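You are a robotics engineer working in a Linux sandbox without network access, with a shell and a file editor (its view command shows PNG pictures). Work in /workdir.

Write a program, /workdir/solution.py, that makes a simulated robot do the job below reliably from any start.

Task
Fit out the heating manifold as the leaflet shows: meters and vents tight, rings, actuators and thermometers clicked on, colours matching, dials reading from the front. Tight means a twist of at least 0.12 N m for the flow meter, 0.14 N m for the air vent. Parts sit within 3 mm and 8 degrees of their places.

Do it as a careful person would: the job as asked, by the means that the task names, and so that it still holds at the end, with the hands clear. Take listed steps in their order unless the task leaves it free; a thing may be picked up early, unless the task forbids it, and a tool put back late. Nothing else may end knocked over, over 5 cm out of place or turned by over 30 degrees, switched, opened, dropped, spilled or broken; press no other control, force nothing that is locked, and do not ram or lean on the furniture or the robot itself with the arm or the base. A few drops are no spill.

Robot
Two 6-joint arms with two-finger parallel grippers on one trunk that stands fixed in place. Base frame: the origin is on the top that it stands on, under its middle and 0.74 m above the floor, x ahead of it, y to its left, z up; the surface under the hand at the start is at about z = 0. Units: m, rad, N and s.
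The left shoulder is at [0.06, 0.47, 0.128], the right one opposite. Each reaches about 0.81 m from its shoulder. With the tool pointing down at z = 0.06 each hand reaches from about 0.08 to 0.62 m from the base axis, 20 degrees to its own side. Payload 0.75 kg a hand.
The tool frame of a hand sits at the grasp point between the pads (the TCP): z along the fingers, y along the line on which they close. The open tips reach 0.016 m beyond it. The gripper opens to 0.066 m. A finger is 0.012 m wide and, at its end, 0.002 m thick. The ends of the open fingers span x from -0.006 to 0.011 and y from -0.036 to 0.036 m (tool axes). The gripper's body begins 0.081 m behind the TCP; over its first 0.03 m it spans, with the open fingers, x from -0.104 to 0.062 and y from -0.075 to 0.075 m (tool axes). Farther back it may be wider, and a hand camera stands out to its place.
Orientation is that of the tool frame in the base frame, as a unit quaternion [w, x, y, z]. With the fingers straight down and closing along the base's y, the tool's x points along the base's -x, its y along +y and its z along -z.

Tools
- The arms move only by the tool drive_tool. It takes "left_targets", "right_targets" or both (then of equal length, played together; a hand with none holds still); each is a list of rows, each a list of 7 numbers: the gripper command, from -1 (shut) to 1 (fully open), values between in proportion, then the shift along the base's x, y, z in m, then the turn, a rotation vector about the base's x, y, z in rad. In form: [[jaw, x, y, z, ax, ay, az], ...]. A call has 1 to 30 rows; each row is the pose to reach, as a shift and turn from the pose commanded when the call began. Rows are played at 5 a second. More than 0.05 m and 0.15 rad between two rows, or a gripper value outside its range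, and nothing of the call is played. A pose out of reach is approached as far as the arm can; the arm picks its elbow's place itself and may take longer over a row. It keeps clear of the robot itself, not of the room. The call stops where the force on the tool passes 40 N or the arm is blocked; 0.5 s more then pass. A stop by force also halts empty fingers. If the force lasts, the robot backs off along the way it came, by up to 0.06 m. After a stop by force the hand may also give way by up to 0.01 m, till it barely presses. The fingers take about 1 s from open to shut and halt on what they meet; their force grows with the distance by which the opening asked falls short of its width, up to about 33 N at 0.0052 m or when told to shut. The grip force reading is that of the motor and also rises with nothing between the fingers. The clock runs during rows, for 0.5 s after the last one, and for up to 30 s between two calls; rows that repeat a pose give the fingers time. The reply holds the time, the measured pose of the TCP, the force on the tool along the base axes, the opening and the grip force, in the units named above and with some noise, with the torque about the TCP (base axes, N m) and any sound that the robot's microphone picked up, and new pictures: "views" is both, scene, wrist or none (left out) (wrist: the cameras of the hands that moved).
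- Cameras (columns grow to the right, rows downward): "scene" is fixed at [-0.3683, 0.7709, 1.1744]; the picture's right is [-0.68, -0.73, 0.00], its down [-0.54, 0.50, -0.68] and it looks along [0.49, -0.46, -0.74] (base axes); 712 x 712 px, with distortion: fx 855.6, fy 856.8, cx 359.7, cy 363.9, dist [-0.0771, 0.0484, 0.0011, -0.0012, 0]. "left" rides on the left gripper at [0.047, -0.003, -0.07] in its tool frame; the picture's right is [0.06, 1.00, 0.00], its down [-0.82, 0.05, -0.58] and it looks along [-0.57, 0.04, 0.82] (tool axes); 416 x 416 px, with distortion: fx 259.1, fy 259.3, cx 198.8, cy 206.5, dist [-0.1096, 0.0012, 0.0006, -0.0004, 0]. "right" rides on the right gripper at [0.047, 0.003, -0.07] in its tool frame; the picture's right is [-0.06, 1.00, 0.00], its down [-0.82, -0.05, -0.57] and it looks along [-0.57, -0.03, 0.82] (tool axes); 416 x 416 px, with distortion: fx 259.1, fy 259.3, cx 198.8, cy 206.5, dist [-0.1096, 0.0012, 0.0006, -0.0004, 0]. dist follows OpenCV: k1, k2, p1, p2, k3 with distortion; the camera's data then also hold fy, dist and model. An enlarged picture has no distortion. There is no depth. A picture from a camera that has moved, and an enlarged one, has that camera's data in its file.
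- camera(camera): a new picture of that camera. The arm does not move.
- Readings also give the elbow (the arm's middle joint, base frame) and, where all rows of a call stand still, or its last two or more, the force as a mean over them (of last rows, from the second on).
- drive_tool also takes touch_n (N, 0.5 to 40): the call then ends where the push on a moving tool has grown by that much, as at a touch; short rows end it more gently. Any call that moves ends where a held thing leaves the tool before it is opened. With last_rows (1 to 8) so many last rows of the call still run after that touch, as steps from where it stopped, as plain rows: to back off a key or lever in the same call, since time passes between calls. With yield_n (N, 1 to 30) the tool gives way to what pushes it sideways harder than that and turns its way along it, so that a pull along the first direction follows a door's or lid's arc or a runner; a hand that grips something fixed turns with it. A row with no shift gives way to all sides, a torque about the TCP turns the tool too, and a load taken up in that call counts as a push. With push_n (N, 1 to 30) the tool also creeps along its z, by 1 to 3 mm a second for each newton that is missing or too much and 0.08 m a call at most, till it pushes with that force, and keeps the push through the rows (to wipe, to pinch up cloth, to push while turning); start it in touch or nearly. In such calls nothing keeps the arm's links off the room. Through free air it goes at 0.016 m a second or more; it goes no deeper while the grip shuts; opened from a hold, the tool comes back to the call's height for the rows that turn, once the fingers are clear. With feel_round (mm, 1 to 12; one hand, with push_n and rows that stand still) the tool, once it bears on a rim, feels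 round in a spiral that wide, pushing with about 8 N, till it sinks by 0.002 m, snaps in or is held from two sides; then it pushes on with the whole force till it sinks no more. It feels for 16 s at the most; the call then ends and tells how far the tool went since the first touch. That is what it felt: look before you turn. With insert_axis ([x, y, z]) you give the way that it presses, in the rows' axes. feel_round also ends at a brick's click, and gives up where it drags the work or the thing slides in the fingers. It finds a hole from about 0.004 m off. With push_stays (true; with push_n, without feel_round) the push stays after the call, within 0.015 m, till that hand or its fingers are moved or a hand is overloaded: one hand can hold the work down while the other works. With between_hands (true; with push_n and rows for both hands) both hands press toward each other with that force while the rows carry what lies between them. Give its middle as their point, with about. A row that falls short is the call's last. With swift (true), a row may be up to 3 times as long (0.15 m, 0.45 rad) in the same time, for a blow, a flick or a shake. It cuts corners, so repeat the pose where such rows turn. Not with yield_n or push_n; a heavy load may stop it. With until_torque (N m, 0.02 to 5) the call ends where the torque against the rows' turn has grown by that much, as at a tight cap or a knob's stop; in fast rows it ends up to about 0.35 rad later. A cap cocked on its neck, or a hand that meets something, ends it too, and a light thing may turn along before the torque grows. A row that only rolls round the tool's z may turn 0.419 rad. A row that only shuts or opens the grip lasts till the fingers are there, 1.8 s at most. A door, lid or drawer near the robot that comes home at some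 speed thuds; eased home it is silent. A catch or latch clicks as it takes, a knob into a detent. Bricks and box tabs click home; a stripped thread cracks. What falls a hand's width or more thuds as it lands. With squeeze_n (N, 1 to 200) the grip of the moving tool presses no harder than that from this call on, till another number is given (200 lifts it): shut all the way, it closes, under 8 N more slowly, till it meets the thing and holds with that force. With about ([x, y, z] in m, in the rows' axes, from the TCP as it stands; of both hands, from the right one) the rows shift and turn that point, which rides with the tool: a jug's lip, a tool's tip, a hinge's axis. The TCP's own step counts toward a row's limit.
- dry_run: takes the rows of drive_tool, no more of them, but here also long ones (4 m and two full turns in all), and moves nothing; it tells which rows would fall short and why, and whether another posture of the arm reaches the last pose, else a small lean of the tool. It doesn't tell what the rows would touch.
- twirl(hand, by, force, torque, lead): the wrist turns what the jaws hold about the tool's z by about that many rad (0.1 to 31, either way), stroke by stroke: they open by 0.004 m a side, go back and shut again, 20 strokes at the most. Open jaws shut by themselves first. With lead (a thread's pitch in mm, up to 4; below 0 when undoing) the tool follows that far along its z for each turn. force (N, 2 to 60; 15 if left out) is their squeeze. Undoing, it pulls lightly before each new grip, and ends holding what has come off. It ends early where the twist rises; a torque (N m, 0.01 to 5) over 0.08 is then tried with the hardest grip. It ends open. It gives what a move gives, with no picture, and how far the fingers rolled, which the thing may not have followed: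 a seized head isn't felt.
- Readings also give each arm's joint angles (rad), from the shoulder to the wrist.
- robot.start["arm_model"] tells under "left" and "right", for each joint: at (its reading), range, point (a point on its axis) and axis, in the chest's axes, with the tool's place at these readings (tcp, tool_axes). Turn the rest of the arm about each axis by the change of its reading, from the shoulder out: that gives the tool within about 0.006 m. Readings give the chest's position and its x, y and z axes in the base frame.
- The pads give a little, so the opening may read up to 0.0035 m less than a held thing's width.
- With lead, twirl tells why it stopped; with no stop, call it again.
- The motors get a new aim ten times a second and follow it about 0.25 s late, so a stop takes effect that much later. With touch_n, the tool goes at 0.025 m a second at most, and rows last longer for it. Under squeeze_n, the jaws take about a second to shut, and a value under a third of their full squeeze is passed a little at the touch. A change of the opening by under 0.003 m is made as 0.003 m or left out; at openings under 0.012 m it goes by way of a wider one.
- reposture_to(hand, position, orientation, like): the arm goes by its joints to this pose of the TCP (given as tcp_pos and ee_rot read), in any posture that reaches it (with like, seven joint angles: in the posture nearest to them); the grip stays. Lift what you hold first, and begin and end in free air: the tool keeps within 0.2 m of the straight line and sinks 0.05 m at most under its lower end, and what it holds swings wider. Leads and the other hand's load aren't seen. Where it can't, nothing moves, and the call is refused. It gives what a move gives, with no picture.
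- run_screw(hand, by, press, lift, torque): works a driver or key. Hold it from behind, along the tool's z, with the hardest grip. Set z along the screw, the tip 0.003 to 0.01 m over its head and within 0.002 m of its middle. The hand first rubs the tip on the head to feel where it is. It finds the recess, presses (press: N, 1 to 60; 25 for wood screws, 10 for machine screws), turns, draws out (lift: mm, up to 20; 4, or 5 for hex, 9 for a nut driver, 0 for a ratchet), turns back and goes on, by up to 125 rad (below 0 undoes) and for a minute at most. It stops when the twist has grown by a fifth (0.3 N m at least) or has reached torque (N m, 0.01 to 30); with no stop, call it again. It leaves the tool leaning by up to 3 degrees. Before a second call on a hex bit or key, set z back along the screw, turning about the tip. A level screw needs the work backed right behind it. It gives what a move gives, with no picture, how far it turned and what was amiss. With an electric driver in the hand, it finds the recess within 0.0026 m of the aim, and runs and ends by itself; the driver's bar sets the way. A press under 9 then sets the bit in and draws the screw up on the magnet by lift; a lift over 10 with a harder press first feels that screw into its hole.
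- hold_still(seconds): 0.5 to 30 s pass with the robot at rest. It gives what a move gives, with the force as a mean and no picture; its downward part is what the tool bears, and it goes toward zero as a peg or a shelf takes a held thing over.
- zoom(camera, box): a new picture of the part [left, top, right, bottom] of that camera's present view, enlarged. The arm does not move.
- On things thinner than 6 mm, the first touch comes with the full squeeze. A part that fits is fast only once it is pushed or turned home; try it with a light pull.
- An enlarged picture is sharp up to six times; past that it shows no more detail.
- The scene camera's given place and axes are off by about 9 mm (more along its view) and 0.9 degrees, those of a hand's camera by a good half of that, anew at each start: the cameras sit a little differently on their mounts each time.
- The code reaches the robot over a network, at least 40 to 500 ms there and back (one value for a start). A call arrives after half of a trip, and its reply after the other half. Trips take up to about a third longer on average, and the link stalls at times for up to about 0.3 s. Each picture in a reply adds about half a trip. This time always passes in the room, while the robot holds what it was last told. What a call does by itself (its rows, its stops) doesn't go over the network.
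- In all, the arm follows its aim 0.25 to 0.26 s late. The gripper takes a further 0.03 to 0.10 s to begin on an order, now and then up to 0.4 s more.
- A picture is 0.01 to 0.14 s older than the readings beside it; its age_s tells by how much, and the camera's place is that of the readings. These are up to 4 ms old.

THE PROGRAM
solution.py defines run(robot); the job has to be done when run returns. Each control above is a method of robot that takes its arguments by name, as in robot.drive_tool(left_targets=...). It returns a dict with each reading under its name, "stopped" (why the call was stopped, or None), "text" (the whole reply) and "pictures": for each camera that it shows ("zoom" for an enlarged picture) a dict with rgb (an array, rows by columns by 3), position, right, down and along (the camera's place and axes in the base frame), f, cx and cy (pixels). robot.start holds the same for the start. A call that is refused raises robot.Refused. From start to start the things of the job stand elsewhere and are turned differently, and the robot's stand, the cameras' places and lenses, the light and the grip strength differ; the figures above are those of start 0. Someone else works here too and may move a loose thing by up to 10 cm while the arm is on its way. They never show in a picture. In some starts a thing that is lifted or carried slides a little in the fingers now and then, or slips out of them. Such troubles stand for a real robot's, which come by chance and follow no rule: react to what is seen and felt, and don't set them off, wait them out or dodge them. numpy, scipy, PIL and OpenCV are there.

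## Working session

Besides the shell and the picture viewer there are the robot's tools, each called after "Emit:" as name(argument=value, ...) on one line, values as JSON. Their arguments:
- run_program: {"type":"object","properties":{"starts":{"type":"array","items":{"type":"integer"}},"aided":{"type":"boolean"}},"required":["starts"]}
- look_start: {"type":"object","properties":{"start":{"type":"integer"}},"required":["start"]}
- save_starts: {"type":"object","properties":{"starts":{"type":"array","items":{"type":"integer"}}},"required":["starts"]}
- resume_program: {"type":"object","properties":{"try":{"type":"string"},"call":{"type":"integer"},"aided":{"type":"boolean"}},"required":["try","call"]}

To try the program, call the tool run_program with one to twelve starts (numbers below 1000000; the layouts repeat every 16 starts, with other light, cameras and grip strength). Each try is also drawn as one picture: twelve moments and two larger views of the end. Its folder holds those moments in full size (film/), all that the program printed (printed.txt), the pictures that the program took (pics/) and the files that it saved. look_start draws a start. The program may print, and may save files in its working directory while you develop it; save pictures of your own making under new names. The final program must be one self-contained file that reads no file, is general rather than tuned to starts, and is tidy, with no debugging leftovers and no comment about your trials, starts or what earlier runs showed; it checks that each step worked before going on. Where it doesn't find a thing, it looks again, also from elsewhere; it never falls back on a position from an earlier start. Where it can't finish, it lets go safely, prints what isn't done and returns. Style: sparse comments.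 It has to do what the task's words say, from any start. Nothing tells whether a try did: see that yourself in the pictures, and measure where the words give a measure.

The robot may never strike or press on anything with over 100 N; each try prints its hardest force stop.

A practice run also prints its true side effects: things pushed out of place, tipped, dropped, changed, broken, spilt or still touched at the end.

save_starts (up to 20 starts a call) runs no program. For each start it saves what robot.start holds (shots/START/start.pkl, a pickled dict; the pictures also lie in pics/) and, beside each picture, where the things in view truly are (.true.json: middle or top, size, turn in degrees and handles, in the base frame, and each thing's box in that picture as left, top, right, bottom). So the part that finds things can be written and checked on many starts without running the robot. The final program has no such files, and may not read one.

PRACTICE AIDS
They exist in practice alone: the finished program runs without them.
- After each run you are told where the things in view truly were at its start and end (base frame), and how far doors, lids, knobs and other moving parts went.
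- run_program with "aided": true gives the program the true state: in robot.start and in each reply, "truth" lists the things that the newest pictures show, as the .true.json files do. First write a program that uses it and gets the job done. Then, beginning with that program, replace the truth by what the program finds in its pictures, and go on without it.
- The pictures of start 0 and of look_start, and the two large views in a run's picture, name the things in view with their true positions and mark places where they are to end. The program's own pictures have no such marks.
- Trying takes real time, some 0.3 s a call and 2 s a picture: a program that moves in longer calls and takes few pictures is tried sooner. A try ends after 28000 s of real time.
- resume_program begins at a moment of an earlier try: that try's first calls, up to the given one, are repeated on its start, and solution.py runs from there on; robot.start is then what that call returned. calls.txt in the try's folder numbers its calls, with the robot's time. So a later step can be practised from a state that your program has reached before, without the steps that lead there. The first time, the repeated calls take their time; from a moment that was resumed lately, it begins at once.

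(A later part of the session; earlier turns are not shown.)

View /workdir/runs/025_start6/film.png

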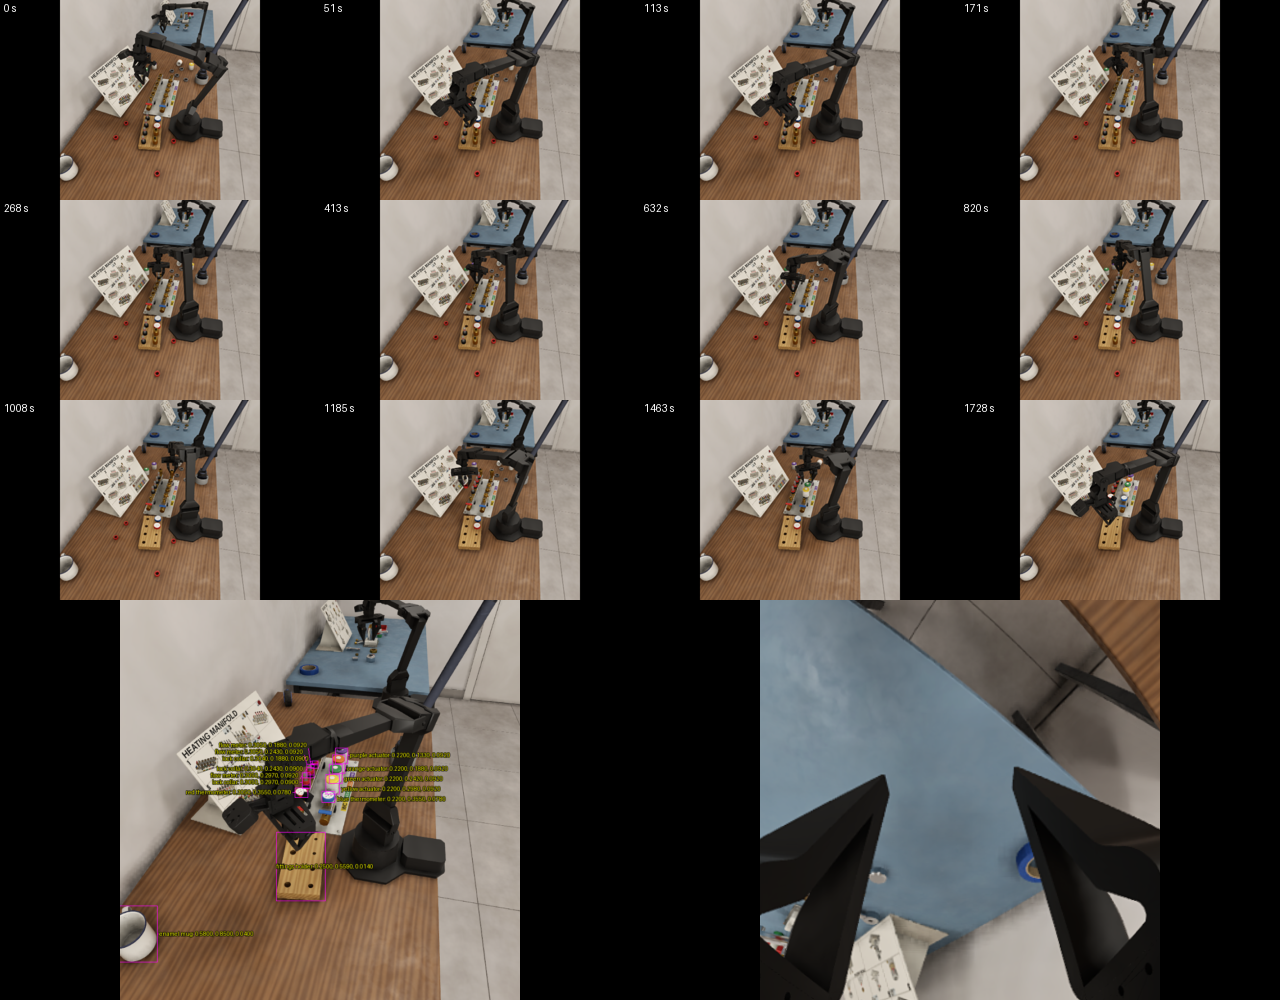

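```bash
cd /workdir; cp -r src old/src_025; for s in 0 11 3 6; do echo "== $s"; grep -B3 -h "PRINT\|STOPPED\|REFUSED" runs/025_start$s/log.txt | cut -c1-190 | head -70; done
```

```text
== 0
[686 1043s]    bear 0 miss [-0.   0.   0.1] F [0.1 0.1 0.1] 
[687 1045s]    twists 12 14 9 12 11 9 5 7 9 9 8 13 11 z 110.8
[690 1048s]    site False 63.6 149/0.50 TRUE[-6.4  2.1 -3.1] tilt 0 z 0.09
[690 1048s] PRINT Trying again after: the air vent on the return bar is not in its place
--
[766 1229s]    sight False 15/1.00 cam change [0. 0. 0. 0. 0. 0.] local [0. 0. 0.]
[784 1276s]    sight False 0/0.00 cam change [0. 0. 0. 0. 0. 0.] local [0. 0. 0.]
[789 1290s]    sight False 0/0.00 cam change [0. 0. 0. 0. 0. 0.] local [0. 0. 0.]
[791 1294s] REFUSED drive_tool row 1 steps farther than a row can; nothing moved
[791 1294s] PRINT Trying again after: row 1 steps farther than a row can; nothing moved
--
[815 1344s]    sight False 0/0.00 cam change [0. 0. 0. 0. 0. 0.] local [0. 0. 0.]
[822 1369s]    sight False 0/0.00 cam change [0. 0. 0. 0. 0. 0.] local [0. 0. 0.]
[822 1369s] searched, missing [('air vent', 1)]
[822 1369s] PRINT Trying again after: no air vent can be taken
--
[882 1514s]    found air vent@[288.9 -82.6  63.8] tilt 0 view 882 range 0.39
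[882 1514s] searched, missing []
[882 1514s] choose air vent@[288.9 -82.6  63.8] tilt 0 R [287.7 -80.4 110.3] yaw 120 tilt 0 q [ 1.08  0.38  1.44  0.01  1.32 -1.06]
[887 1529s] PRINT Trying again after: the air vent is not where it was seen
--
[1083 1857s] -- fetch
[1083 1857s] choose adapter ring@[ 192.  -261.7    0.5] tilt 0 R [ 193.2 -259.6   20. ] yaw 60 tilt 0 q [ 1.07 -0.06  2.42  0.01  0.79 -0.02]
[1085 1862s]    lost adapter ring@[ 192.  -261.7    0.5] tilt 0 view 1085
[1085 1862s] PRINT Trying again after: the adapter ring is not where it was seen
[1085 1862s] MISHAP w 58.7 R [ 191.9 -259.3   48.6] yaw 60 tilt 0 q [ 1.08 -0.14  2.38  0.01  0.91 -0.03]
[1086 1864s]    bear 0 miss [ 0.6  0.  -0.3] F [ 0.9 -0.5  1. ] 
[1088 1868s] -- fetch
[1088 1868s] PRINT Trying again after: no adapter ring can be taken
== 11
[99 195s]    sight False 18/0.95 cam change [0. 0. 0. 0. 0. 0.] local [0. 0. 0.]
[103 202s]    sight False 0/0.00 cam change [0. 0. 0. 0. 0. 0.] local [0. 0. 0.]
[108 211s]    sight False 0/0.00 cam change [0. 0. 0. 0. 0. 0.] local [0. 0. 0.]
[109 211s] REFUSED drive_tool row 2 steps farther than a row can; nothing moved
[109 211s] PRINT Trying again after: row 2 steps farther than a row can; nothing moved
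--
[121 236s]    sight False 7/0.88 cam change [0. 0. 0. 0. 0. 0.] local [0. 0. 0.]
[124 245s]    sight False 0/0.00 cam change [0. 0. 0. 0. 0. 0.] local [0. 0. 0.]
[133 259s]    sight False 15/1.00 cam change [0. 0. 0. 0. 0. 0.] local [0. 0. 0.]
[133 259s] PRINT Trying again after: no free way
== 3
[1076 1559s]    dial -60.0
[1076 1559s]    hold ['365/0.91', '381/0.94'] change [-0.3 -0.2  0.4  0.3  0.1 60. ] slant -0.2 w 37.5 
[1076 1559s] -- deliver
[1076 1559s] PRINT Trying again after: there is no room to set the blue thermometer down
[1076 1559s] MISHAP w 37.5 L [211.6 145.1 138.2] yaw 295 tilt 0 q [ 1.11  0.04  1.84 -0.02  1.26 -0.07]
[1077 1562s]    bear 0 miss [-0.2 -1.3 -0.8] F [ 2.7 -2.   0. ] origin z 97.7
[1079 1564s] -- deliver
[1079 1564s] PRINT Trying again after: there is no room to set the blue thermometer down
[1079 1564s] MISHAP w 37.5 L [209.3 144.4 169.2] yaw 295 tilt 0 q [ 1.11  0.01  1.76 -0.02  1.36 -0.06]
[1080 1566s]    bear 0 miss [-0.   0.   0.1] F [-0.9  0.4 -0.8] origin z 129.5
[1082 1568s] -- deliver
[1082 1568s] PRINT Trying again after: there is no room to set the blue thermometer down
[1082 1568s] MISHAP w 37.5 L [209.7 144.8 171.9] yaw 295 tilt 0 q [ 1.11  0.01  1.75 -0.03  1.37 -0.06]
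[1083 1569s]    bear 0 miss [-0.1 -0.   0.1] F [-0.5  1.  -1.2] origin z 132.2
[1085 1571s] -- deliver
[1085 1571s] PRINT Trying again after: there is no room to set the blue thermometer down
[1085 1571s] MISHAP w 37.5 L [208.9 145.5 175.3] yaw 295 tilt 0 q [ 1.11  0.01  1.75 -0.02  1.39 -0.06]
[1086 1572s]    bear 0 miss [0. 0. 0.] F [-0.1 -0.2 -0.8] origin z 135.6
[1088 1574s] -- deliver
[1088 1574s] PRINT Trying again after: there is no room to set the blue thermometer down
[1088 1574s] MISHAP w 37.5 L [208.6 145.9 178. ] yaw 295 tilt 0 q [ 1.11  0.    1.74 -0.02  1.4  -0.06]
[1089 1576s]    bear 0 miss [ 0.  -0.   0.1] F [-2.   2.5 -0.9] origin z 138.4
[1091 1578s] -- deliver
[1091 1578s] PRINT Trying again after: there is no room to set the blue thermometer down
[1091 1578s] MISHAP w 37.5 L [207.2 147.3 182. ] yaw 295 tilt 1 q [ 1.11  0.01  1.72 -0.02  1.42 -0.06]
[1092 1579s]    bear 0 miss [ 0.  -0.1 -0. ] F [-0.3 -0.2  0.6] origin z 142.2
[1094 1581s] -- deliver
[1094 1581s] PRINT Trying again after: there is no room to set the blue thermometer down
[1094 1581s] MISHAP w 37.5 L [207.8 147.2 185.3] yaw 295 tilt 1 q [ 1.11  0.    1.72 -0.02  1.43 -0.06]
[1095 1582s]    bear 0 miss [ 0.  -0.  -0.1] F [-0.2  0.   0.4] origin z 145.4
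[1097 1584s] -- deliver
[1097 1584s] PRINT Trying again after: there is no room to set the blue thermometer down
[1097 1584s] MISHAP w 37.5 L [207.4 148.1 189.1] yaw 295 tilt 1 q [ 1.11  0.    1.7  -0.02  1.45 -0.06]
[1098 1586s]    bear 0 miss [0. 0. 0.] F [ 0.3 -0.7  0.1] origin z 149.3
[1100 1588s] -- deliver
[1100 1588s] PRINT Trying again after: there is no room to set the blue thermometer down
[1100 1588s] MISHAP w 37.5 L [207.3 149.3 191.8] yaw 295 tilt 1 q [ 1.11  0.    1.7  -0.03  1.46 -0.06]
[1101 1589s]    bear 0 miss [0. 0. 0.] F [ 0.7 -0.2 -0.4] origin z 152.0
[1103 1591s] -- deliver
[1103 1591s] PRINT Trying again after: there is no room to set the blue thermometer down
[1103 1591s] MISHAP w 37.5 L [207.1 149.7 193.9] yaw 295 tilt 1 q [ 1.11 -0.    1.69 -0.03  1.47 -0.06]
[1104 1592s]    bear 0 miss [ 0.  -0.1  0. ] F [-1.1  2.6 -0.7] origin z 154.1
[1106 1594s] -- deliver
[1106 1594s] PRINT Trying again after: there is no room to set the blue thermometer down
[1106 1594s] MISHAP w 37.5 L [207.1 150.7 196.8] yaw 295 tilt 2 q [ 1.11 -0.    1.69 -0.03  1.48 -0.06]
[1107 1596s]    bear 0 miss [0. 0. 0.] F [ 0.3 -0.2 -0.7] origin z 157.0
[1109 1598s] NOT DONE blue thermometer on the return bar
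[1110 1602s] PRINT Not done: blue thermometer on the return bar
== 6
```

```bash
cd /workdir; sed -n '/===== flow meter for purple/,$p' runs/025_start6/log.txt | grep -v "bear 0\|settle\|-- \|shut\|done " | cut -c1-175 | sed 's/^\[\([0-9]*\) [0-9]*s\] */\1 /' | head -330
```

```text
70 ===== flow meter for purple real 162
70 choose flow meter@[274.8 489.6  17.9] tilt 0 L [276.  487.5  48.4] yaw 300 tilt 0 q [-0.07 -0.2   2.44  0.03  0.91 -1.1 ]
72 dial -60.0
79 hold ['236/0.84', '252/0.89'] change [-0.3  0.1 -0.4  0.  -0.  -0. ] slant 0.2 w 23.6 TRUE[-2.9 -2.2 -0.3] tilt 0 z 0.12
79 insert [287.1 136.3  66. ] L [288.5 138.6  94.6] yaw 60 tilt 0 q [0.92 0.26 1.68 0.03 1.21 1.98]
82 bear 3 miss [-0.2 -0.9  0.2] F [-0.2 -0.8  6.2] origin z 66.2
87 site True 64.9 117/0.93 TRUE[-3.1 -1.6  0.8] tilt 0 z 0.098
90 site True 65.6 102/0.89 TRUE[-3.1 -1.8  0.2] tilt 0 z 0.098
95 bear 3 miss [ 0. -0.  1.] F [ 1.4 -2.6  9.2] 
110 twists 10 8 11 9 5 3 9 14 11 8 9 7 6 z 96.6
113 site True 64.4 194/0.83 TRUE[-3.2 -2.8 -0.4] tilt 0 z 0.096
116 bear 3 miss [0.1 0.  0.9] F [ 1.9 -2.7 10.8] 
131 twists 10 9 10 12 6 7 10 12 6 14 9 10 4 z 95.1
134 site True 63.2 211/0.91 TRUE[-3.3 -2.8 -0.1] tilt 0 z 0.095
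139 bear 3 miss [0.  0.  0.9] F [-0.5 -1.   8.3] 
154 twists 11 6 7 4 6 9 9 9 7 14 13 8 8 z 94.2
157 site True 61.9 192/0.85 TRUE[-3.2 -2.8 -0.6] tilt 0 z 0.093
163 bear 3 miss [-0.  -0.   0.9] F [ 0.6 -1.3  9.5] 
172 twists 11 11 10 7 7 12 31 z 94.4
175 sight True 290/0.80 cam change [ 0.6  0.7  0.5 -0.   0.  -0. ] local [0.3 0.6 0.4]
175 site True 60.1 136/0.94 TRUE[-2.7 -2.2  0.4] tilt 0 z 0.092
175 ===== flow meter for orange real 314
175 choose flow meter@[266.5 541.5  18. ] tilt 0 L [267.2 543.9  48.5] yaw 75 tilt 0 q [-0.31 -0.19  2.43  0.03  0.91  1.01]
178 sight False 0/0.00 cam change [-0.3 -0.6 -0.4  0.   0.   0. ] local [0. 0. 0.]
178 dial 0.0
188 hold ['186/0.92', '181/0.90'] change [ 0.7  0.3 -0.2 -0.   0.   0. ] slant -0.0 w 23.6 TRUE[-2.2 -2.4 -0.1] tilt 0 z 0.119
188 insert [287.2 191.3  66. ] L [285.2 188.5  96.9] yaw 240 tilt 0 q [ 0.85  0.14  1.85  0.03  1.17 -1.23]
191 bear 3 miss [ 0.6 -0.8 -0.4] F [ 5.  -5.7  5.1] origin z 65.6
196 site True 65.4 118/0.92 TRUE[-2.6 -1.8  0.5] tilt 0 z 0.098
200 site True 64.8 105/0.85 TRUE[-3.1 -1.9  1.1] tilt 0 z 0.098
206 bear 3 miss [0. 0. 1.] F [1.5 0.5 9.9] 
221 twists 12 14 7 13 13 10 8 10 15 5 11 12 13 z 95.6
224 site True 64.7 179/0.77 TRUE[-2.9 -2.8 -0.9] tilt 0 z 0.096
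230 bear 3 miss [-0.  -0.   0.9] F [ 1.8 -1.9 10.5] 
245 twists 6 4 8 8 8 13 7 8 8 13 14 7 10 z 95.8
248 site True 63.0 200/0.88 TRUE[-3.2 -1.9 -0. ] tilt 0 z 0.095
251 bear 3 miss [0.1 0.  1. ] F [-1.5  2.1  6.7] 
266 twists 8 14 7 8 11 4 1 9 5 5 12 12 16 z 94.2
269 site True 61.8 196/0.86 TRUE[-3.  -1.9 -0.8] tilt 0 z 0.093
272 bear 3 miss [0. 0. 1.] F [-0.3 -0.6 10.3] 
284 twists (5) (9) (9) 9 6 12 9 8 27 (43) z 93.1
287 site True 60.1 133/0.94 TRUE[-2.8 -1.8  0.1] tilt 0 z 0.092
287 ===== flow meter for green real 468
287 choose flow meter@[259.1 594.9  17.9] tilt 0 L [260.4 597.1  48.4] yaw 60 tilt 0 q [-0.52 -0.14  2.38  0.03  0.91  0.53]
290 sight False 0/0.00 cam change [-0.1 -0.  -0.2  0.   0.   0. ] local [0. 0. 0.]
298 hold ['153/0.83', '153/0.81'] change [ 1.   0.4 -0.2  0.  -0.  -0. ] slant 0.3 w 23.2 TRUE[-2.3 -1.9  0.5] tilt 0 z 0.121
298 insert [287.3 246.3  66. ] L [286.1 244.   95.8] yaw 255 tilt 0 q [ 0.75  0.02  2.01  0.02  1.12 -1.07]
302 bear 3 miss [ 0.8 -0.6 -0.3] F [ 3.5 -2.3  5. ] origin z 65.7
307 site True 65.8 120/0.96 TRUE[-2.7 -1.5  0.4] tilt 0 z 0.098
311 site True 65.1 101/0.85 TRUE[-2.8 -1.9  0.9] tilt 0 z 0.098
317 bear 3 miss [-0.   0.   0.9] F [-1.3  1.2 11.1] 
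335 twists 4 7 7 8 13 10 8 8 14 (15) (14) (11) (11) 7 8 9 z 97.0
338 site True 64.3 175/0.83 TRUE[-2.8 -1.8 -0.2] tilt 0 z 0.096
342 bear 3 miss [-0.  -0.   0.9] F [-3.9  3.7  9.3] 
361 twists 7 8 12 13 13 7 10 5 7 10 15 (12) (15) (15) (15) (14) (10) z 96.0
364 site True 63.5 184/0.78 TRUE[-2.7 -2.8 -0.5] tilt 0 z 0.095
368 bear 3 miss [-0.1 -0.   0.9] F [-1.9  0.4  6. ] 
384 twists (6) 10 5 9 12 8 4 13 10 11 10 11 12 10 z 93.8
387 site True 62.0 184/0.81 TRUE[-2.8 -2.7 -1.1] tilt 0 z 0.093
393 bear 3 miss [0.1 0.1 1. ] F [ 3.6 -2.8  9.9] 
403 twists 8 12 7 10 6 11 30 (59) z 94.3
405 site True 60.3 140/0.94 TRUE[-2.6 -1.2  0.3] tilt 0 z 0.092
405 ===== flow meter for yellow real 620
405 choose flow meter@[250.8 646.7  17.9] tilt 0 L [252.6 648.5  48.4] yaw 45 tilt 0 q [-0.7  -0.07  2.31  0.03  0.92  0.1 ]
408 sight False 0/0.00 cam change [-0.1 -0.5 -0.5  0.   0.   0. ] local [0. 0. 0.]
418 hold ['221/0.83', '228/0.86'] change [ 0.7  0.4 -0.5  0.   0.   0. ] slant 0.3 w 23.2 TRUE[-2.2 -2.5 -0. ] tilt 1 z 0.118
418 insert [287.4 301.3  66. ] L [286.9 298.9  95.4] yaw 270 tilt 1 q [ 0.61 -0.09  2.13  0.01  1.1  -0.94]
424 bear 3 miss [ 0.4 -0.1 -0.1] F [ 2.2 -1.3  3.7] origin z 65.9
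429 site True 65.8 118/0.99 TRUE[-2.7 -2.6  0.8] tilt 0 z 0.098
433 site True 65.1 94/0.78 TRUE[-2.8 -2.8  1. ] tilt 0 z 0.098
438 bear 3 miss [0.  0.1 0.9] F [ 0.9 -1.8 13.3] 
453 twists 9 5 8 11 3 3 8 12 4 11 10 14 10 z 96.1
456 site True 64.2 210/0.88 TRUE[-2.6 -3.1 -0.1] tilt 0 z 0.096
459 bear 3 miss [-0.  -0.   0.9] F [ 1.4 -1.2 11. ] 
474 twists 11 8 5 10 10 4 10 10 6 10 9 11 9 z 94.5
477 site True 62.5 226/0.93 TRUE[-2.7 -2.9  0.6] tilt 0 z 0.095
480 bear 3 miss [0.  0.1 0.9] F [-0.9 -1.   9. ] 
495 twists 7 6 4 8 10 11 9 13 9 7 11 8 5 z 93.6
498 site True 61.2 224/0.95 TRUE[-2.7 -3.  -0. ] tilt 0 z 0.093
502 bear 3 miss [0.1 0.  0.9] F [ 0.3 -2.4 10.1] 
512 twists 7 5 7 5 6 10 25 (37) z 92.8
514 site True 60.3 142/0.93 TRUE[-2.7 -1.4  0.3] tilt 0 z 0.092
514 ===== air vent on the supply bar real 761
514 choose air vent@[199.5 586.2  18.2] tilt 0 L [200.8 588.3  64.7] yaw 60 tilt 0 q [-0.63 -0.37  2.53  0.03  0.99  0.43]
517 sight False 0/0.00 cam change [-0.  -0.3 -0.3  0.   0.   0. ] local [0. 0. 0.]
527 hold ['154/0.42', '227/0.63'] change [ 0.3 -0.3  2.9  0.9 -0.  -0. ] slant -0.2 w 26.7 
527 insert [287.   80.8  64. ] L [290.2  83.4 114.1] yaw 45 tilt 1 q [0.99 0.4  1.39 0.02 1.37 1.79]
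533 bear 3 miss [-0.4 -0.6  0.5] F [ 1.1 -2.3  7.8] origin z 64.4
538 site True 64.8 140/0.61 
541 site True 65.7 166/0.73 
547 bear 3 miss [-0.1  0.1  0.9] F [-0.4  0.4 10.3] 
562 twists 9 8 9 8 8 5 10 11 12 13 7 10 10 z 113.2
565 site True 64.1 244/0.72 
569 bear 3 miss [-0.  0.  1.] F [-2.   1.4  6.9] 
584 twists 9 10 11 9 9 6 10 7 10 9 10 13 11 z 110.1
587 site True 62.6 243/0.70 
590 bear 3 miss [0. 0. 1.] F [ 1.8 -4.1  5.1] 
605 twists 9 9 13 10 9 3 9 10 7 11 13 12 13 z 108.2
608 site True 61.7 244/0.70 
613 bear 3 miss [-0.  -0.   0.9] F [ 2.4 -2.9 10.7] 
622 twists 11 11 9 9 10 9 33 z 110.7
625 site True 61.0 123/0.54 
625 ===== air vent on the return bar real 915
625 choose air vent@[191.6 638.5  18.1] tilt 0 L [193.4 640.3  64.6] yaw 45 tilt 0 q [-0.84 -0.27  2.44  0.03  0.98 -0.04]
628 sight False 0/0.00 cam change [-0.3 -0.2 -0.5  0.   0.   0. ] local [0. 0. 0.]
636 hold ['201/0.55', '195/0.53'] change [ 0.6  0.5  0.1  0.   0.  -0. ] slant 0.3 w 26.7 TRUE[-2.2 -2.1 -0. ] tilt 0 z 0.114
636 insert [202.  81.  64.] L [204.6  81.9 109.9] yaw 30 tilt 0 q [1.16 0.27 1.61 0.03 1.27 1.7 ]
642 bear 3 miss [-0.6 -0.3  0.5] F [ 1.8 -3.6  9.7] origin z 64.5
646 site True 65.6 172/0.74 TRUE[-3.  -2.  -0.8] tilt 0 z 0.093
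649 site True 66.3 140/0.66 TRUE[-3.1 -2.2 -1.7] tilt 0 z 0.093
654 bear 3 miss [ 0.3 -0.1  0.8] F [ 1.5 -4.8  9.1] 
671 twists 11 16 8 7 11 7 5 7 9 7 16 (13) (12) (10) 12 z 113.1
674 site True 65.1 205/0.64 TRUE[-2.9 -2.  -1.5] tilt 0 z 0.092
678 bear 3 miss [-0.1  0.1  1. ] F [-0.9  0.4  5.7] 
693 twists 7 8 8 12 6 7 8 6 8 11 8 9 11 z 112.5
696 site True 63.9 182/0.58 TRUE[-3.1 -2.1 -1.3] tilt 0 z 0.091
699 bear 3 miss [0.  0.1 1. ] F [ 1.7 -4.2 11.5] 
714 twists 10 9 10 5 10 14 10 11 8 12 13 9 13 z 110.7
717 site True 62.4 195/0.62 TRUE[-3.1 -2.  -0.8] tilt 0 z 0.09
721 bear 3 miss [0.  0.1 0.9] F [ 0.7 -1.9  8.6] 
732 twists 11 11 9 9 7 9 18 (25) (33) z 110.7
735 site True 61.8 151/0.64 
735 ===== lock collar for purple real 1078
735 choose lock collar@[396.1 529.8  -0.7] tilt 0 L [397.9 531.6  18.8] yaw 45 tilt 0 q [-0.17  0.23  2.01  0.03  0.9   0.63]
738 sight False 0/0.00 cam change [-0.1 -0.1 -0.3  0.   0.   0. ] local [0. 0. 0.]
746 hold ['216/0.74', '213/0.74'] change [ 0.6  0.6 -0.2  0.  -0.   0. ] slant -0.3 w 23.9 TRUE[-2.3 -2.1  1.1] tilt 0 z 0.149
746 insert [287.1 136.3  84. ] L [289.3 139.  103.8] yaw 60 tilt 0 q [0.92 0.25 1.66 0.02 1.23 1.99]
751 bear 3 miss [-0.6  0.1 -2.9] F [-0.9  0.5  0.9] origin z 112.1
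753 bear 4 miss [-0.1 -1.   0. ] F [ 1.2 -2.5 10. ] origin z 84.0
758 site True 83.3 97/0.87 TRUE[-2.8 -2.7  1.3] tilt 0 z 0.09
758 ===== lock collar for orange real 1118
758 choose lock collar@[101.9 594.4  -0.8] tilt 0 L [104.2 598.4  18.7] yaw 60 tilt 11 q [-1.1  -0.28  2.67  0.02  0.96 -0.03]
761 sight False 0/0.00 cam change [-0.  -0.  -0.1  0.   0.   0. ] local [0. 0. 0.]
769 hold ['174/0.66', '176/0.67'] change [ 0.9  0.5 -0.   0.   0.  -0. ] slant 11.6 w 23.6 TRUE[-2.5 -2.5  1. ] tilt 0 z 0.147
769 insert [287.2 191.3  84. ] L [285.3 186.6 102.3] yaw 255 tilt 12 q [ 0.94  0.21  1.74 -0.14  1.33 -0.83]
773 bear 3 miss [ 0.4 -0.6 -0.9] F [ 1.9 -1.4  2.5] origin z 114.1
775 bear 4 miss [ 0.2 -0.4 -0.7] F [ 3.6 -4.3 10.4] origin z 83.3
780 site True 83.6 63/0.90 TRUE[-3.7 -1.9  0.9] tilt 0 z 0.09
780 ===== lock collar for green real 1159
780 choose lock collar@[413.8 637.4  -0.7] tilt 0 L [416.  638.6  18.8] yaw 30 tilt 0 q [-0.43  0.36  1.81  0.03  0.98  0.11]
784 sight False 0/0.00 cam change [-0.2  0.1 -0.1  0.   0.   0. ] local [0. 0. 0.]
792 hold ['165/0.57', '181/0.65'] change [ 1.5  0.4  0.4  0.  -0.   0. ] slant 0.3 w 23.2 TRUE[-2.5 -2.4 -0.5] tilt 0 z 0.146
792 insert [287.3 246.3  84. ] L [285.9 242.7 103.4] yaw 255 tilt 0 q [ 0.75  0.01  1.99  0.02  1.15 -1.07]
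798 bear 3 miss [-0.2  0.6  1. ] F [ 3.  -1.6  3.6] origin z 116.0
800 bear 4 miss [0.1 0.6 1.9] F [ 2.6 -2.4 11.8] origin z 85.9
805 site True 83.3 79/0.77 TRUE[-3.6 -1.6  0.9] tilt 0 z 0.09
805 ===== lock collar for yellow real 1206
805 choose lock collar@[147.3 784.5  -0.7] tilt 0 L [147.9 786.9  18.8] yaw 75 tilt 0 q [-1.25  0.15  2.13  0.03  0.86  0.07]
809 sight False 0/0.00 cam change [-0.1 -0.2  0.2  0.   0.   0. ] local [0. 0. 0.]
820 hold ['182/0.65', '173/0.62'] change [ 1.3  0.5 -0.2 -0.  -0.   0. ] slant -0.5 w 23.2 TRUE[-2.9 -2.2  1.1] tilt 0 z 0.148
820 insert [287.4 301.3  84. ] L [286.9 296.8 103.1] yaw 270 tilt 0 q [ 0.61 -0.09  2.11  0.03  1.13 -0.95]
824 bear 3 miss [-0.2 -0.4 -1.5] F [ 3.7 -2.1  2.5] origin z 113.5
826 bear 4 miss [-0.1 -0.1  0.5] F [ 0.1  0.9 12.1] origin z 84.5
831 site True 83.4 96/0.92 TRUE[-2.6 -2.5  1.2] tilt 0 z 0.09
831 ===== adapter ring for yellow real 1253
831 choose adapter ring@[99.1 20.5 -0.6] tilt 0 L [99.8 18.1 18.9] yaw 285 tilt 0 q [1.43 0.5  1.58 0.02 1.08 0.14]
834 sight False 39/1.00 cam change [ 0.  -0.3 -0.1  0.   0.   0. ] local [0. 0. 0.]
842 hold ['244/0.67', '243/0.67'] change [-0.2  0.5 -0.3  0.   0.  -0. ] slant 0.6 w 33.5 TRUE[-2.4 -2.   0.2] tilt 0 z 0.1
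842 insert [202.4 301.5  62. ] L [203.  300.2  79.9] yaw 315 tilt 1 q [ 0.81 -0.26  2.37  0.03  1.05  0.03]
847 bear 3 miss [ 0.1  0.4 -0.7] F [ 1.6 -2.4  3. ] origin z 64.2
849 bear 4 miss [ 0.5  0.  -0.1] F [ 1.9 -1.9  8.1] origin z 63.9
850 bear 12 miss [-0.1 -0.1  1.3] F [-0.8 -1.1 21.5] origin z 63.1
851 HEARD snap
851 bear 22 miss [-0.3  0.3  1. ] F [-3.8 -0.2 25.5] origin z 62.1
856 site True 64.5 146/0.95 TRUE[-2.6 -2.5 -2.3] tilt 0 z 0.068
856 ===== adapter ring for green real 1297
856 choose adapter ring@[175.9 -26.1  -0.8] tilt 0 L [176.6 -28.5  18.7] yaw 285 tilt 0 q [1.3  0.69 1.23 0.02 1.23 0.  ]
859 sight False 12/1.00 cam change [ 0.1 -0.1  0.3  0.   0.   0. ] local [0. 0. 0.]
867 hold ['227/0.65', '230/0.68'] change [-1.   0.5 -0.3  0.  -0.   0. ] slant -0.3 w 33.5 TRUE[-2.5 -1.6 -0.1] tilt 1 z 0.099
867 insert [202.3 246.5  62. ] L [203.9 244.1  82.3] yaw 315 tilt 0 q [ 0.94 -0.13  2.23  0.03  1.04  0.17]
870 bear 3 miss [-0.1 -0.1 -1.3] F [-0.3 -0.3  5.9] origin z 63.7
872 bear 4 miss [ 0.3 -0.1 -0.3] F [ 2.1 -2.4  6.9] origin z 63.7
873 HEARD snap
873 bear 12 miss [-0.   0.4  1.1] F [ 0.2 -1.8 20.6] origin z 62.8
877 site True 64.5 164/0.96 TRUE[-2.5 -1.5 -2.1] tilt 0 z 0.068
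877 ===== adapter ring for orange real 1335
877 choose adapter ring@[227.4 -82.   -0.2] tilt 0 L [227.5 -82.3  20.7] yaw 285 tilt 11 q [ 1.23  0.8   1.04  0.04  1.11 -0.07]
880 sight False 0/0.00 cam change [-0.1 -0.1  0.   0.   0.   0. ] local [0. 0. 0.]
886 hold ['195/0.64', '206/0.67'] change [-0.2  0.4 -0.2 -0.   0.  -0. ] slant -11.5 w 33.8 TRUE[-2.8 -2.1 -0.5] tilt 1 z 0.1
886 insert [202.2 191.5  62. ] L [201.9 191.3  81.4] yaw 315 tilt 11 q [ 1.08 -0.1   2.22 -0.05  0.84  0.35]
889 bear 3 miss [-0.7  0.4 -1.1] F [-0.9  2.4  4.1] origin z 63.9
891 bear 4 miss [ 0.2  0.2 -0. ] F [ 1.2 -2.6  7.9] origin z 64.0
892 HEARD snap
892 bear 12 miss [-0.2  0.2  0.5] F [-0.3  0.8 22. ] origin z 62.5
896 site True 62.9 116/0.79 TRUE[-2.4 -2.2 -0.5] tilt 0 z 0.068
896 ===== adapter ring for purple real 1369
896 choose adapter ring@[ 152.1 -129.7   -0.6] tilt 0 L [ 152.1 -130.    20.3] yaw 270 tilt 11 q [ 1.37  0.94  0.77  0.07  1.24 -0.2 ]
899 sight False 0/0.00 cam change [-0.  -0.2 -0.   0.   0.   0. ] local [0. 0. 0.]
908 hold ['229/0.72', '230/0.73'] change [ 0.4  0.4 -0.6 -0.   0.  -0. ] slant -11.3 w 33.8 TRUE[-2.1 -1.9  0.1] tilt 0 z 0.103
908 insert [202.1 136.5  62. ] L [201.3 136.6  82.2] yaw 315 tilt 11 q [ 1.16  0.05  2.04 -0.07  0.88  0.44]
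913 bear 3 miss [ 0.6 -0.2  0.2] F [0.6 0.4 5. ] origin z 65.2
915 bear 4 miss [ 0.6 -0.4  0.7] F [1.  1.1 9.4] origin z 64.7
916 bear 12 miss [-0.2  0.1  0.2] F [ 0.5  0.9 14.2] origin z 62.9
917 HEARD snap
917 bear 22 miss [-0.3  0.5  0.8] F [ 1.8 -1.4 25.3] origin z 61.7
921 site True 62.3 82/0.79 TRUE[-2.4 -2.2 -0. ] tilt 0 z 0.068
921 ===== yellow actuator on its valve real 1410
921 choose yellow actuator@[  72.5 -157.    -0.1] tilt 0 L [  73.7 -152.5   44.4] yaw 75 tilt 11 q [1.49 1.04 0.5  0.09 1.42 2.81]
924 sight False 41/0.95 cam change [-0.1 -0.2 -0.1  0.   0.   0. ] local [0. 0. 0.]
932 hold ['147/0.49', '310/0.99'] change [-0.9  0.5 -1.5 -0.  -0.   0. ] slant 11.4 w 40.6 TRUE[-2.  -1.8  1.1] tilt 0 z 0.123
932 insert [202.4 301.5  66. ] L [204.9 295.8 112. ] yaw 300 tilt 11 q [ 0.85 -0.17  2.18 -0.02  1.34 -0.17]
936 bear 3 miss [ 0.2  0.  -0.8] F [ 0.9 -1.9  3.3] origin z 67.2
937 bear 12 miss [ 0.1 -0.1  0.8] F [ 1.3 -0.6 19.2] origin z 66.0
938 HEARD snap
938 bear 22 miss [ 0.3 -0.1  0.9] F [ 2.3  1.4 31.1] origin z 64.9
942 site True 66.4 226/1.00 TRUE[-2.  -1.5 -0.2] tilt 0 z 0.092
942 ===== green actuator on its valve real 1446
942 choose green actuator@[422.9  -4.9  -0.1] tilt 0 R [421.7  -9.4  44.4] yaw 255 tilt 11 q [0.83 0.86 0.84 0.12 1.3  2.64]
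945 sight False 11/0.69 cam change [0. 0. 0. 0. 0. 0.] local [0. 0. 0.]
952 sight True 238/0.88 cam change [ 0.4 -1.2 -0.4 -0.   0.  -0.2] local [0. 0. 0.]
952 hold ['281/0.84', '285/0.84'] change [ 0.4  0.1  0.1 -0.   0.  -0. ] slant 11.4 w 40.3 TRUE[-7.7  1.3  1. ] tilt 1 z 0.047
952 set down [120. -60.   0.] R [121.3 -55.3  41.2] yaw 75 tilt 11 q [1.35 0.47 1.55 0.03 1.36 0.04]
955 bear 2 miss [-0.6  0.1  0.5] F [-1.7  2.2  2.8] origin z 0.5
960 choose green actuator@[119.5 -60.    0.5] tilt 0 L [120.2 -62.4  45. ] yaw 285 tilt 0 q [1.41 0.75 1.04 0.02 1.37 0.12]
964 sight False 0/0.00 cam change [-0.2  0.   0.1  0.   0.   0. ] local [0. 0. 0.]
972 hold ['341/0.95', '347/0.95'] change [-0.6  0.6  0.1  0.  -0.  -0. ] slant 0.1 w 40.9 TRUE[-2.5 -2.1  0.4] tilt 1 z 0.121
972 insert [202.3 246.5  66. ] L [203.2 243.7 110.4] yaw 300 tilt 0 q [ 0.95 -0.17  2.17  0.02  1.15 -0.09]
976 bear 3 miss [ 0.6 -0.1 -0. ] F [ 0.7 -1.6  2. ] origin z 68.0
977 bear 12 miss [0.1 0.1 1.7] F [-0.1 -1.6 17.2] origin z 67.7
978 bear 22 miss [0.2 0.1 1.8] F [-1.2  1.5 26.2] origin z 67.5
979 HEARD snap
979 bear 30 miss [ 0.2 -0.1  1.3] F [ 0.7 -1.4 31.3] origin z 66.8
983 site True 66.3 233/0.98 TRUE[-2.1 -2.5 -0. ] tilt 0 z 0.092
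983 ===== orange actuator on its valve real 1516
983 choose orange actuator@[ 184.1 -183.4   20.8] tilt 90 R [ 177.5 -225.9   27.6] yaw 261 tilt 26 q [ 0.85 -0.17  2.6   0.68  0.44  2.  ]
986 sight False 0/0.00 cam change [0. 0. 0. 0. 0. 0.] local [0. 0. 0.]
994 sight False 0/0.00 cam change [0. 0. 0. 0. 0. 0.] local [0. 0. 0.]
994 hold ['195/0.58', '223/0.65'] change [-0.2 -0.2  0.3 -0.   0.  -0. ] slant -64.4 w 40.9 TRUE[-7.3  1.3  0.7] tilt 0 z 0.039
994 set down [120. -60.   0.] R [126.7 -60.2  43.5] yaw 180 tilt 64 q [ 0.97  0.75  1.45  0.87  1.77 -2.41]
999 bear 2 miss [ 0.3 -0.4  0.9] F [-1.2 -1.   5.5] origin z 0.9
1004 sight False 0/0.00 cam change [0. 0. 0. 0. 0. 0.] local [0. 0. 0.]
1004 choose orange actuator@[120.1 -60.5   0. ] tilt 0 L [120.8 -62.9  44.5] yaw 285 tilt 0 q [1.41 0.75 1.03 0.02 1.37 0.12]
1009 sight False 0/0.00 cam change [-0.1 -0.   0.   0.   0.   0. ] local [0. 0. 0.]
1017 hold ['359/0.96', '367/0.97'] change [-0.3  0.6  0.  -0.   0.  -0. ] slant 0.1 w 40.6 TRUE[-2.4 -1.9  0.2] tilt 1 z 0.121
1017 insert [202.2 191.5  66. ] L [202.5 189.5 108.9] yaw 300 tilt 0 q [ 1.05 -0.03  2.01  0.02  1.16  0.01]
1022 bear 3 miss [0.8 0.4 0.2] F [ 2.9 -4.6  6.8] origin z 68.2
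1023 bear 12 miss [0.1 0.1 1.8] F [ 0.5 -1.8 18.3] origin z 68.0
1024 bear 22 miss [0.2 0.3 1.9] F [-0.4 -2.7 23.8] origin z 67.9
1025 HEARD snap
1025 bear 30 miss [-0.  -0.2  1. ] F [ 0.5 -5.  30.1] origin z 66.9
1029 site True 66.5 239/0.98 TRUE[-2.2 -1.4 -0.2] tilt 0 z 0.092
1029 ===== purple actuator on its valve real 1608
1029 choose purple actuator@[ 382.7 -104.2    0.4] tilt 0 R [ 384.4 -102.4   44.9] yaw 45 tilt 0 q [0.8  0.61 1.28 0.02 1.29 0.01]
1032 sight False 6/0.60 cam change [0. 0. 0. 0. 0. 0.] local [0. 0. 0.]
1038 hold ['372/0.88', '373/0.87'] change [-0.   0.1 -0.  -0.   0.   0. ] slant -0.3 w 40.6 TRUE[-7.3  2.4  0.3] tilt 1 z 0.046
1038 set down [120. -60.   0.] R [121.  -56.7  44.7] yaw 75 tilt 0 q [1.35 0.33 1.74 0.02 1.1  0.04]
1042 bear 2 miss [ 0.5 -0.6  0.8] F [ 0.7 -1.4  8.9] origin z 0.8
1047 choose purple actuator@[120.6 -60.3   0.4] tilt 0 L [121.3 -62.8  44.9] yaw 285 tilt 0 q [1.41 0.75 1.03 0.02 1.37 0.12]
1051 sight False 0/0.00 cam change [-0.  -0.1 -0.2  0.   0.   0. ] local [0. 0. 0.]
1059 hold ['331/0.88', '331/0.87'] change [-0.4  0.5  0.1  0.  -0.  -0. ] slant 0.3 w 40.3 TRUE[-2.3 -2.  -0.7] tilt 1 z 0.121
1059 insert [202.1 136.5  66. ] L [203.1 137.2 108.6] yaw 60 tilt 0 q [1.11 0.11 1.84 0.03 1.19 2.17]
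1063 bear 3 miss [-0.5  0.1  0.3] F [ 0.5 -1.2  4.7] origin z 68.3
1064 bear 12 miss [ 0.2 -0.1  1.8] F [ 2.5 -2.9 18.3] origin z 68.1
1065 HEARD snap
1065 bear 22 miss [-0.  -0.1  0.7] F [ 1.  -3.2 22.4] origin z 66.8
1070 site True 66.3 245/1.00 TRUE[-2.3 -1.6 -0.2] tilt 0 z 0.092
1070 ===== red thermometer on the supply bar real 1686
1070 choose red thermometer@[207.1 533.4   7. ] tilt 0 L [208.9 531.6  47.5] yaw 315 tilt 0 q [-0.35 -0.4   2.62  0.03  0.93 -1.12]
1072 dial 0.0
1079 dial None
1079 hold ['394/0.87', '420/0.93'] change [-0.3  0.5  0.   0.   0.   0. ] slant 0.2 w 37.2 
1079 insert [287.5 358.8  61.4] L [288.2 357.  101.6] yaw 307 tilt 0 q [ 0.43 -0.18  2.21  0.02  1.12 -0.48]
1083 bear 3 miss [ 0.7  0.  -0.1] F [ 1.8 -1.1  8.9] origin z 73.9
1084 bear 12 miss [-0.  -0.1 -3.5] F [ 2.3 -1.2 11.1] origin z 68.4
1085 bear 22 miss [-0.  -0.1 -1.9] F [ 3.  -0.1 21. ] origin z 64.5
1086 HEARD snap
1086 bear 30 miss [-0.2 -0.1 -1.5] F [ 1.9 -2.3 34. ] origin z 61.0
1091 site True 61.1 360/0.98 
1091 ===== blue thermometer on the return bar real 1723
1091 choose blue thermometer@[214.8 480.1   6.9] tilt 0 L [214.2 477.6  47.4] yaw 255 tilt 0 q [-0.04 -0.42  2.63  0.03  0.93 -1.86]
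1094 dial 60.0
1094 choose blue thermometer@[214.1 480.2   6.9] tilt 0 L [214.7 477.8  47.4] yaw 285 tilt 0 q [-0.04 -0.41  2.63  0.03  0.93 -1.34]
1097 dial 0.0
1106 dial None
1106 hold ['400/0.90', '417/0.93'] change [-0.4  0.5 -0.1 -0.  -0.  -0. ] slant 0.2 w 37.2 
1106 insert [202.5 359.   61.4] L [202.  357.1 102.4] yaw 276 tilt 1 q [ 0.62 -0.45  2.44  0.01  1.15 -0.82]
1110 bear 3 miss [ 0.3 -0.4  0.4] F [ 2.1 -1.7  8. ] origin z 74.4
1111 bear 12 miss [-0.2  0.1 -2.1] F [ 5.2 -4.   7.8] origin z 70.3
1112 bear 22 miss [-0.3  0.5 -1.6] F [ 3.7 -2.2 20. ] origin z 66.7
1113 bear 30 miss [-0.4 -0.  -1.8] F [ 5.5 -4.7 19.1] origin z 62.9
1118 site True 62.7 350/0.98 
1126 HEARD snap
1126 bear 15 miss [0.2 0.1 0.8] F [-0.1 -2.3 20.3] 
1130 site True 61.5 339/0.98 
```

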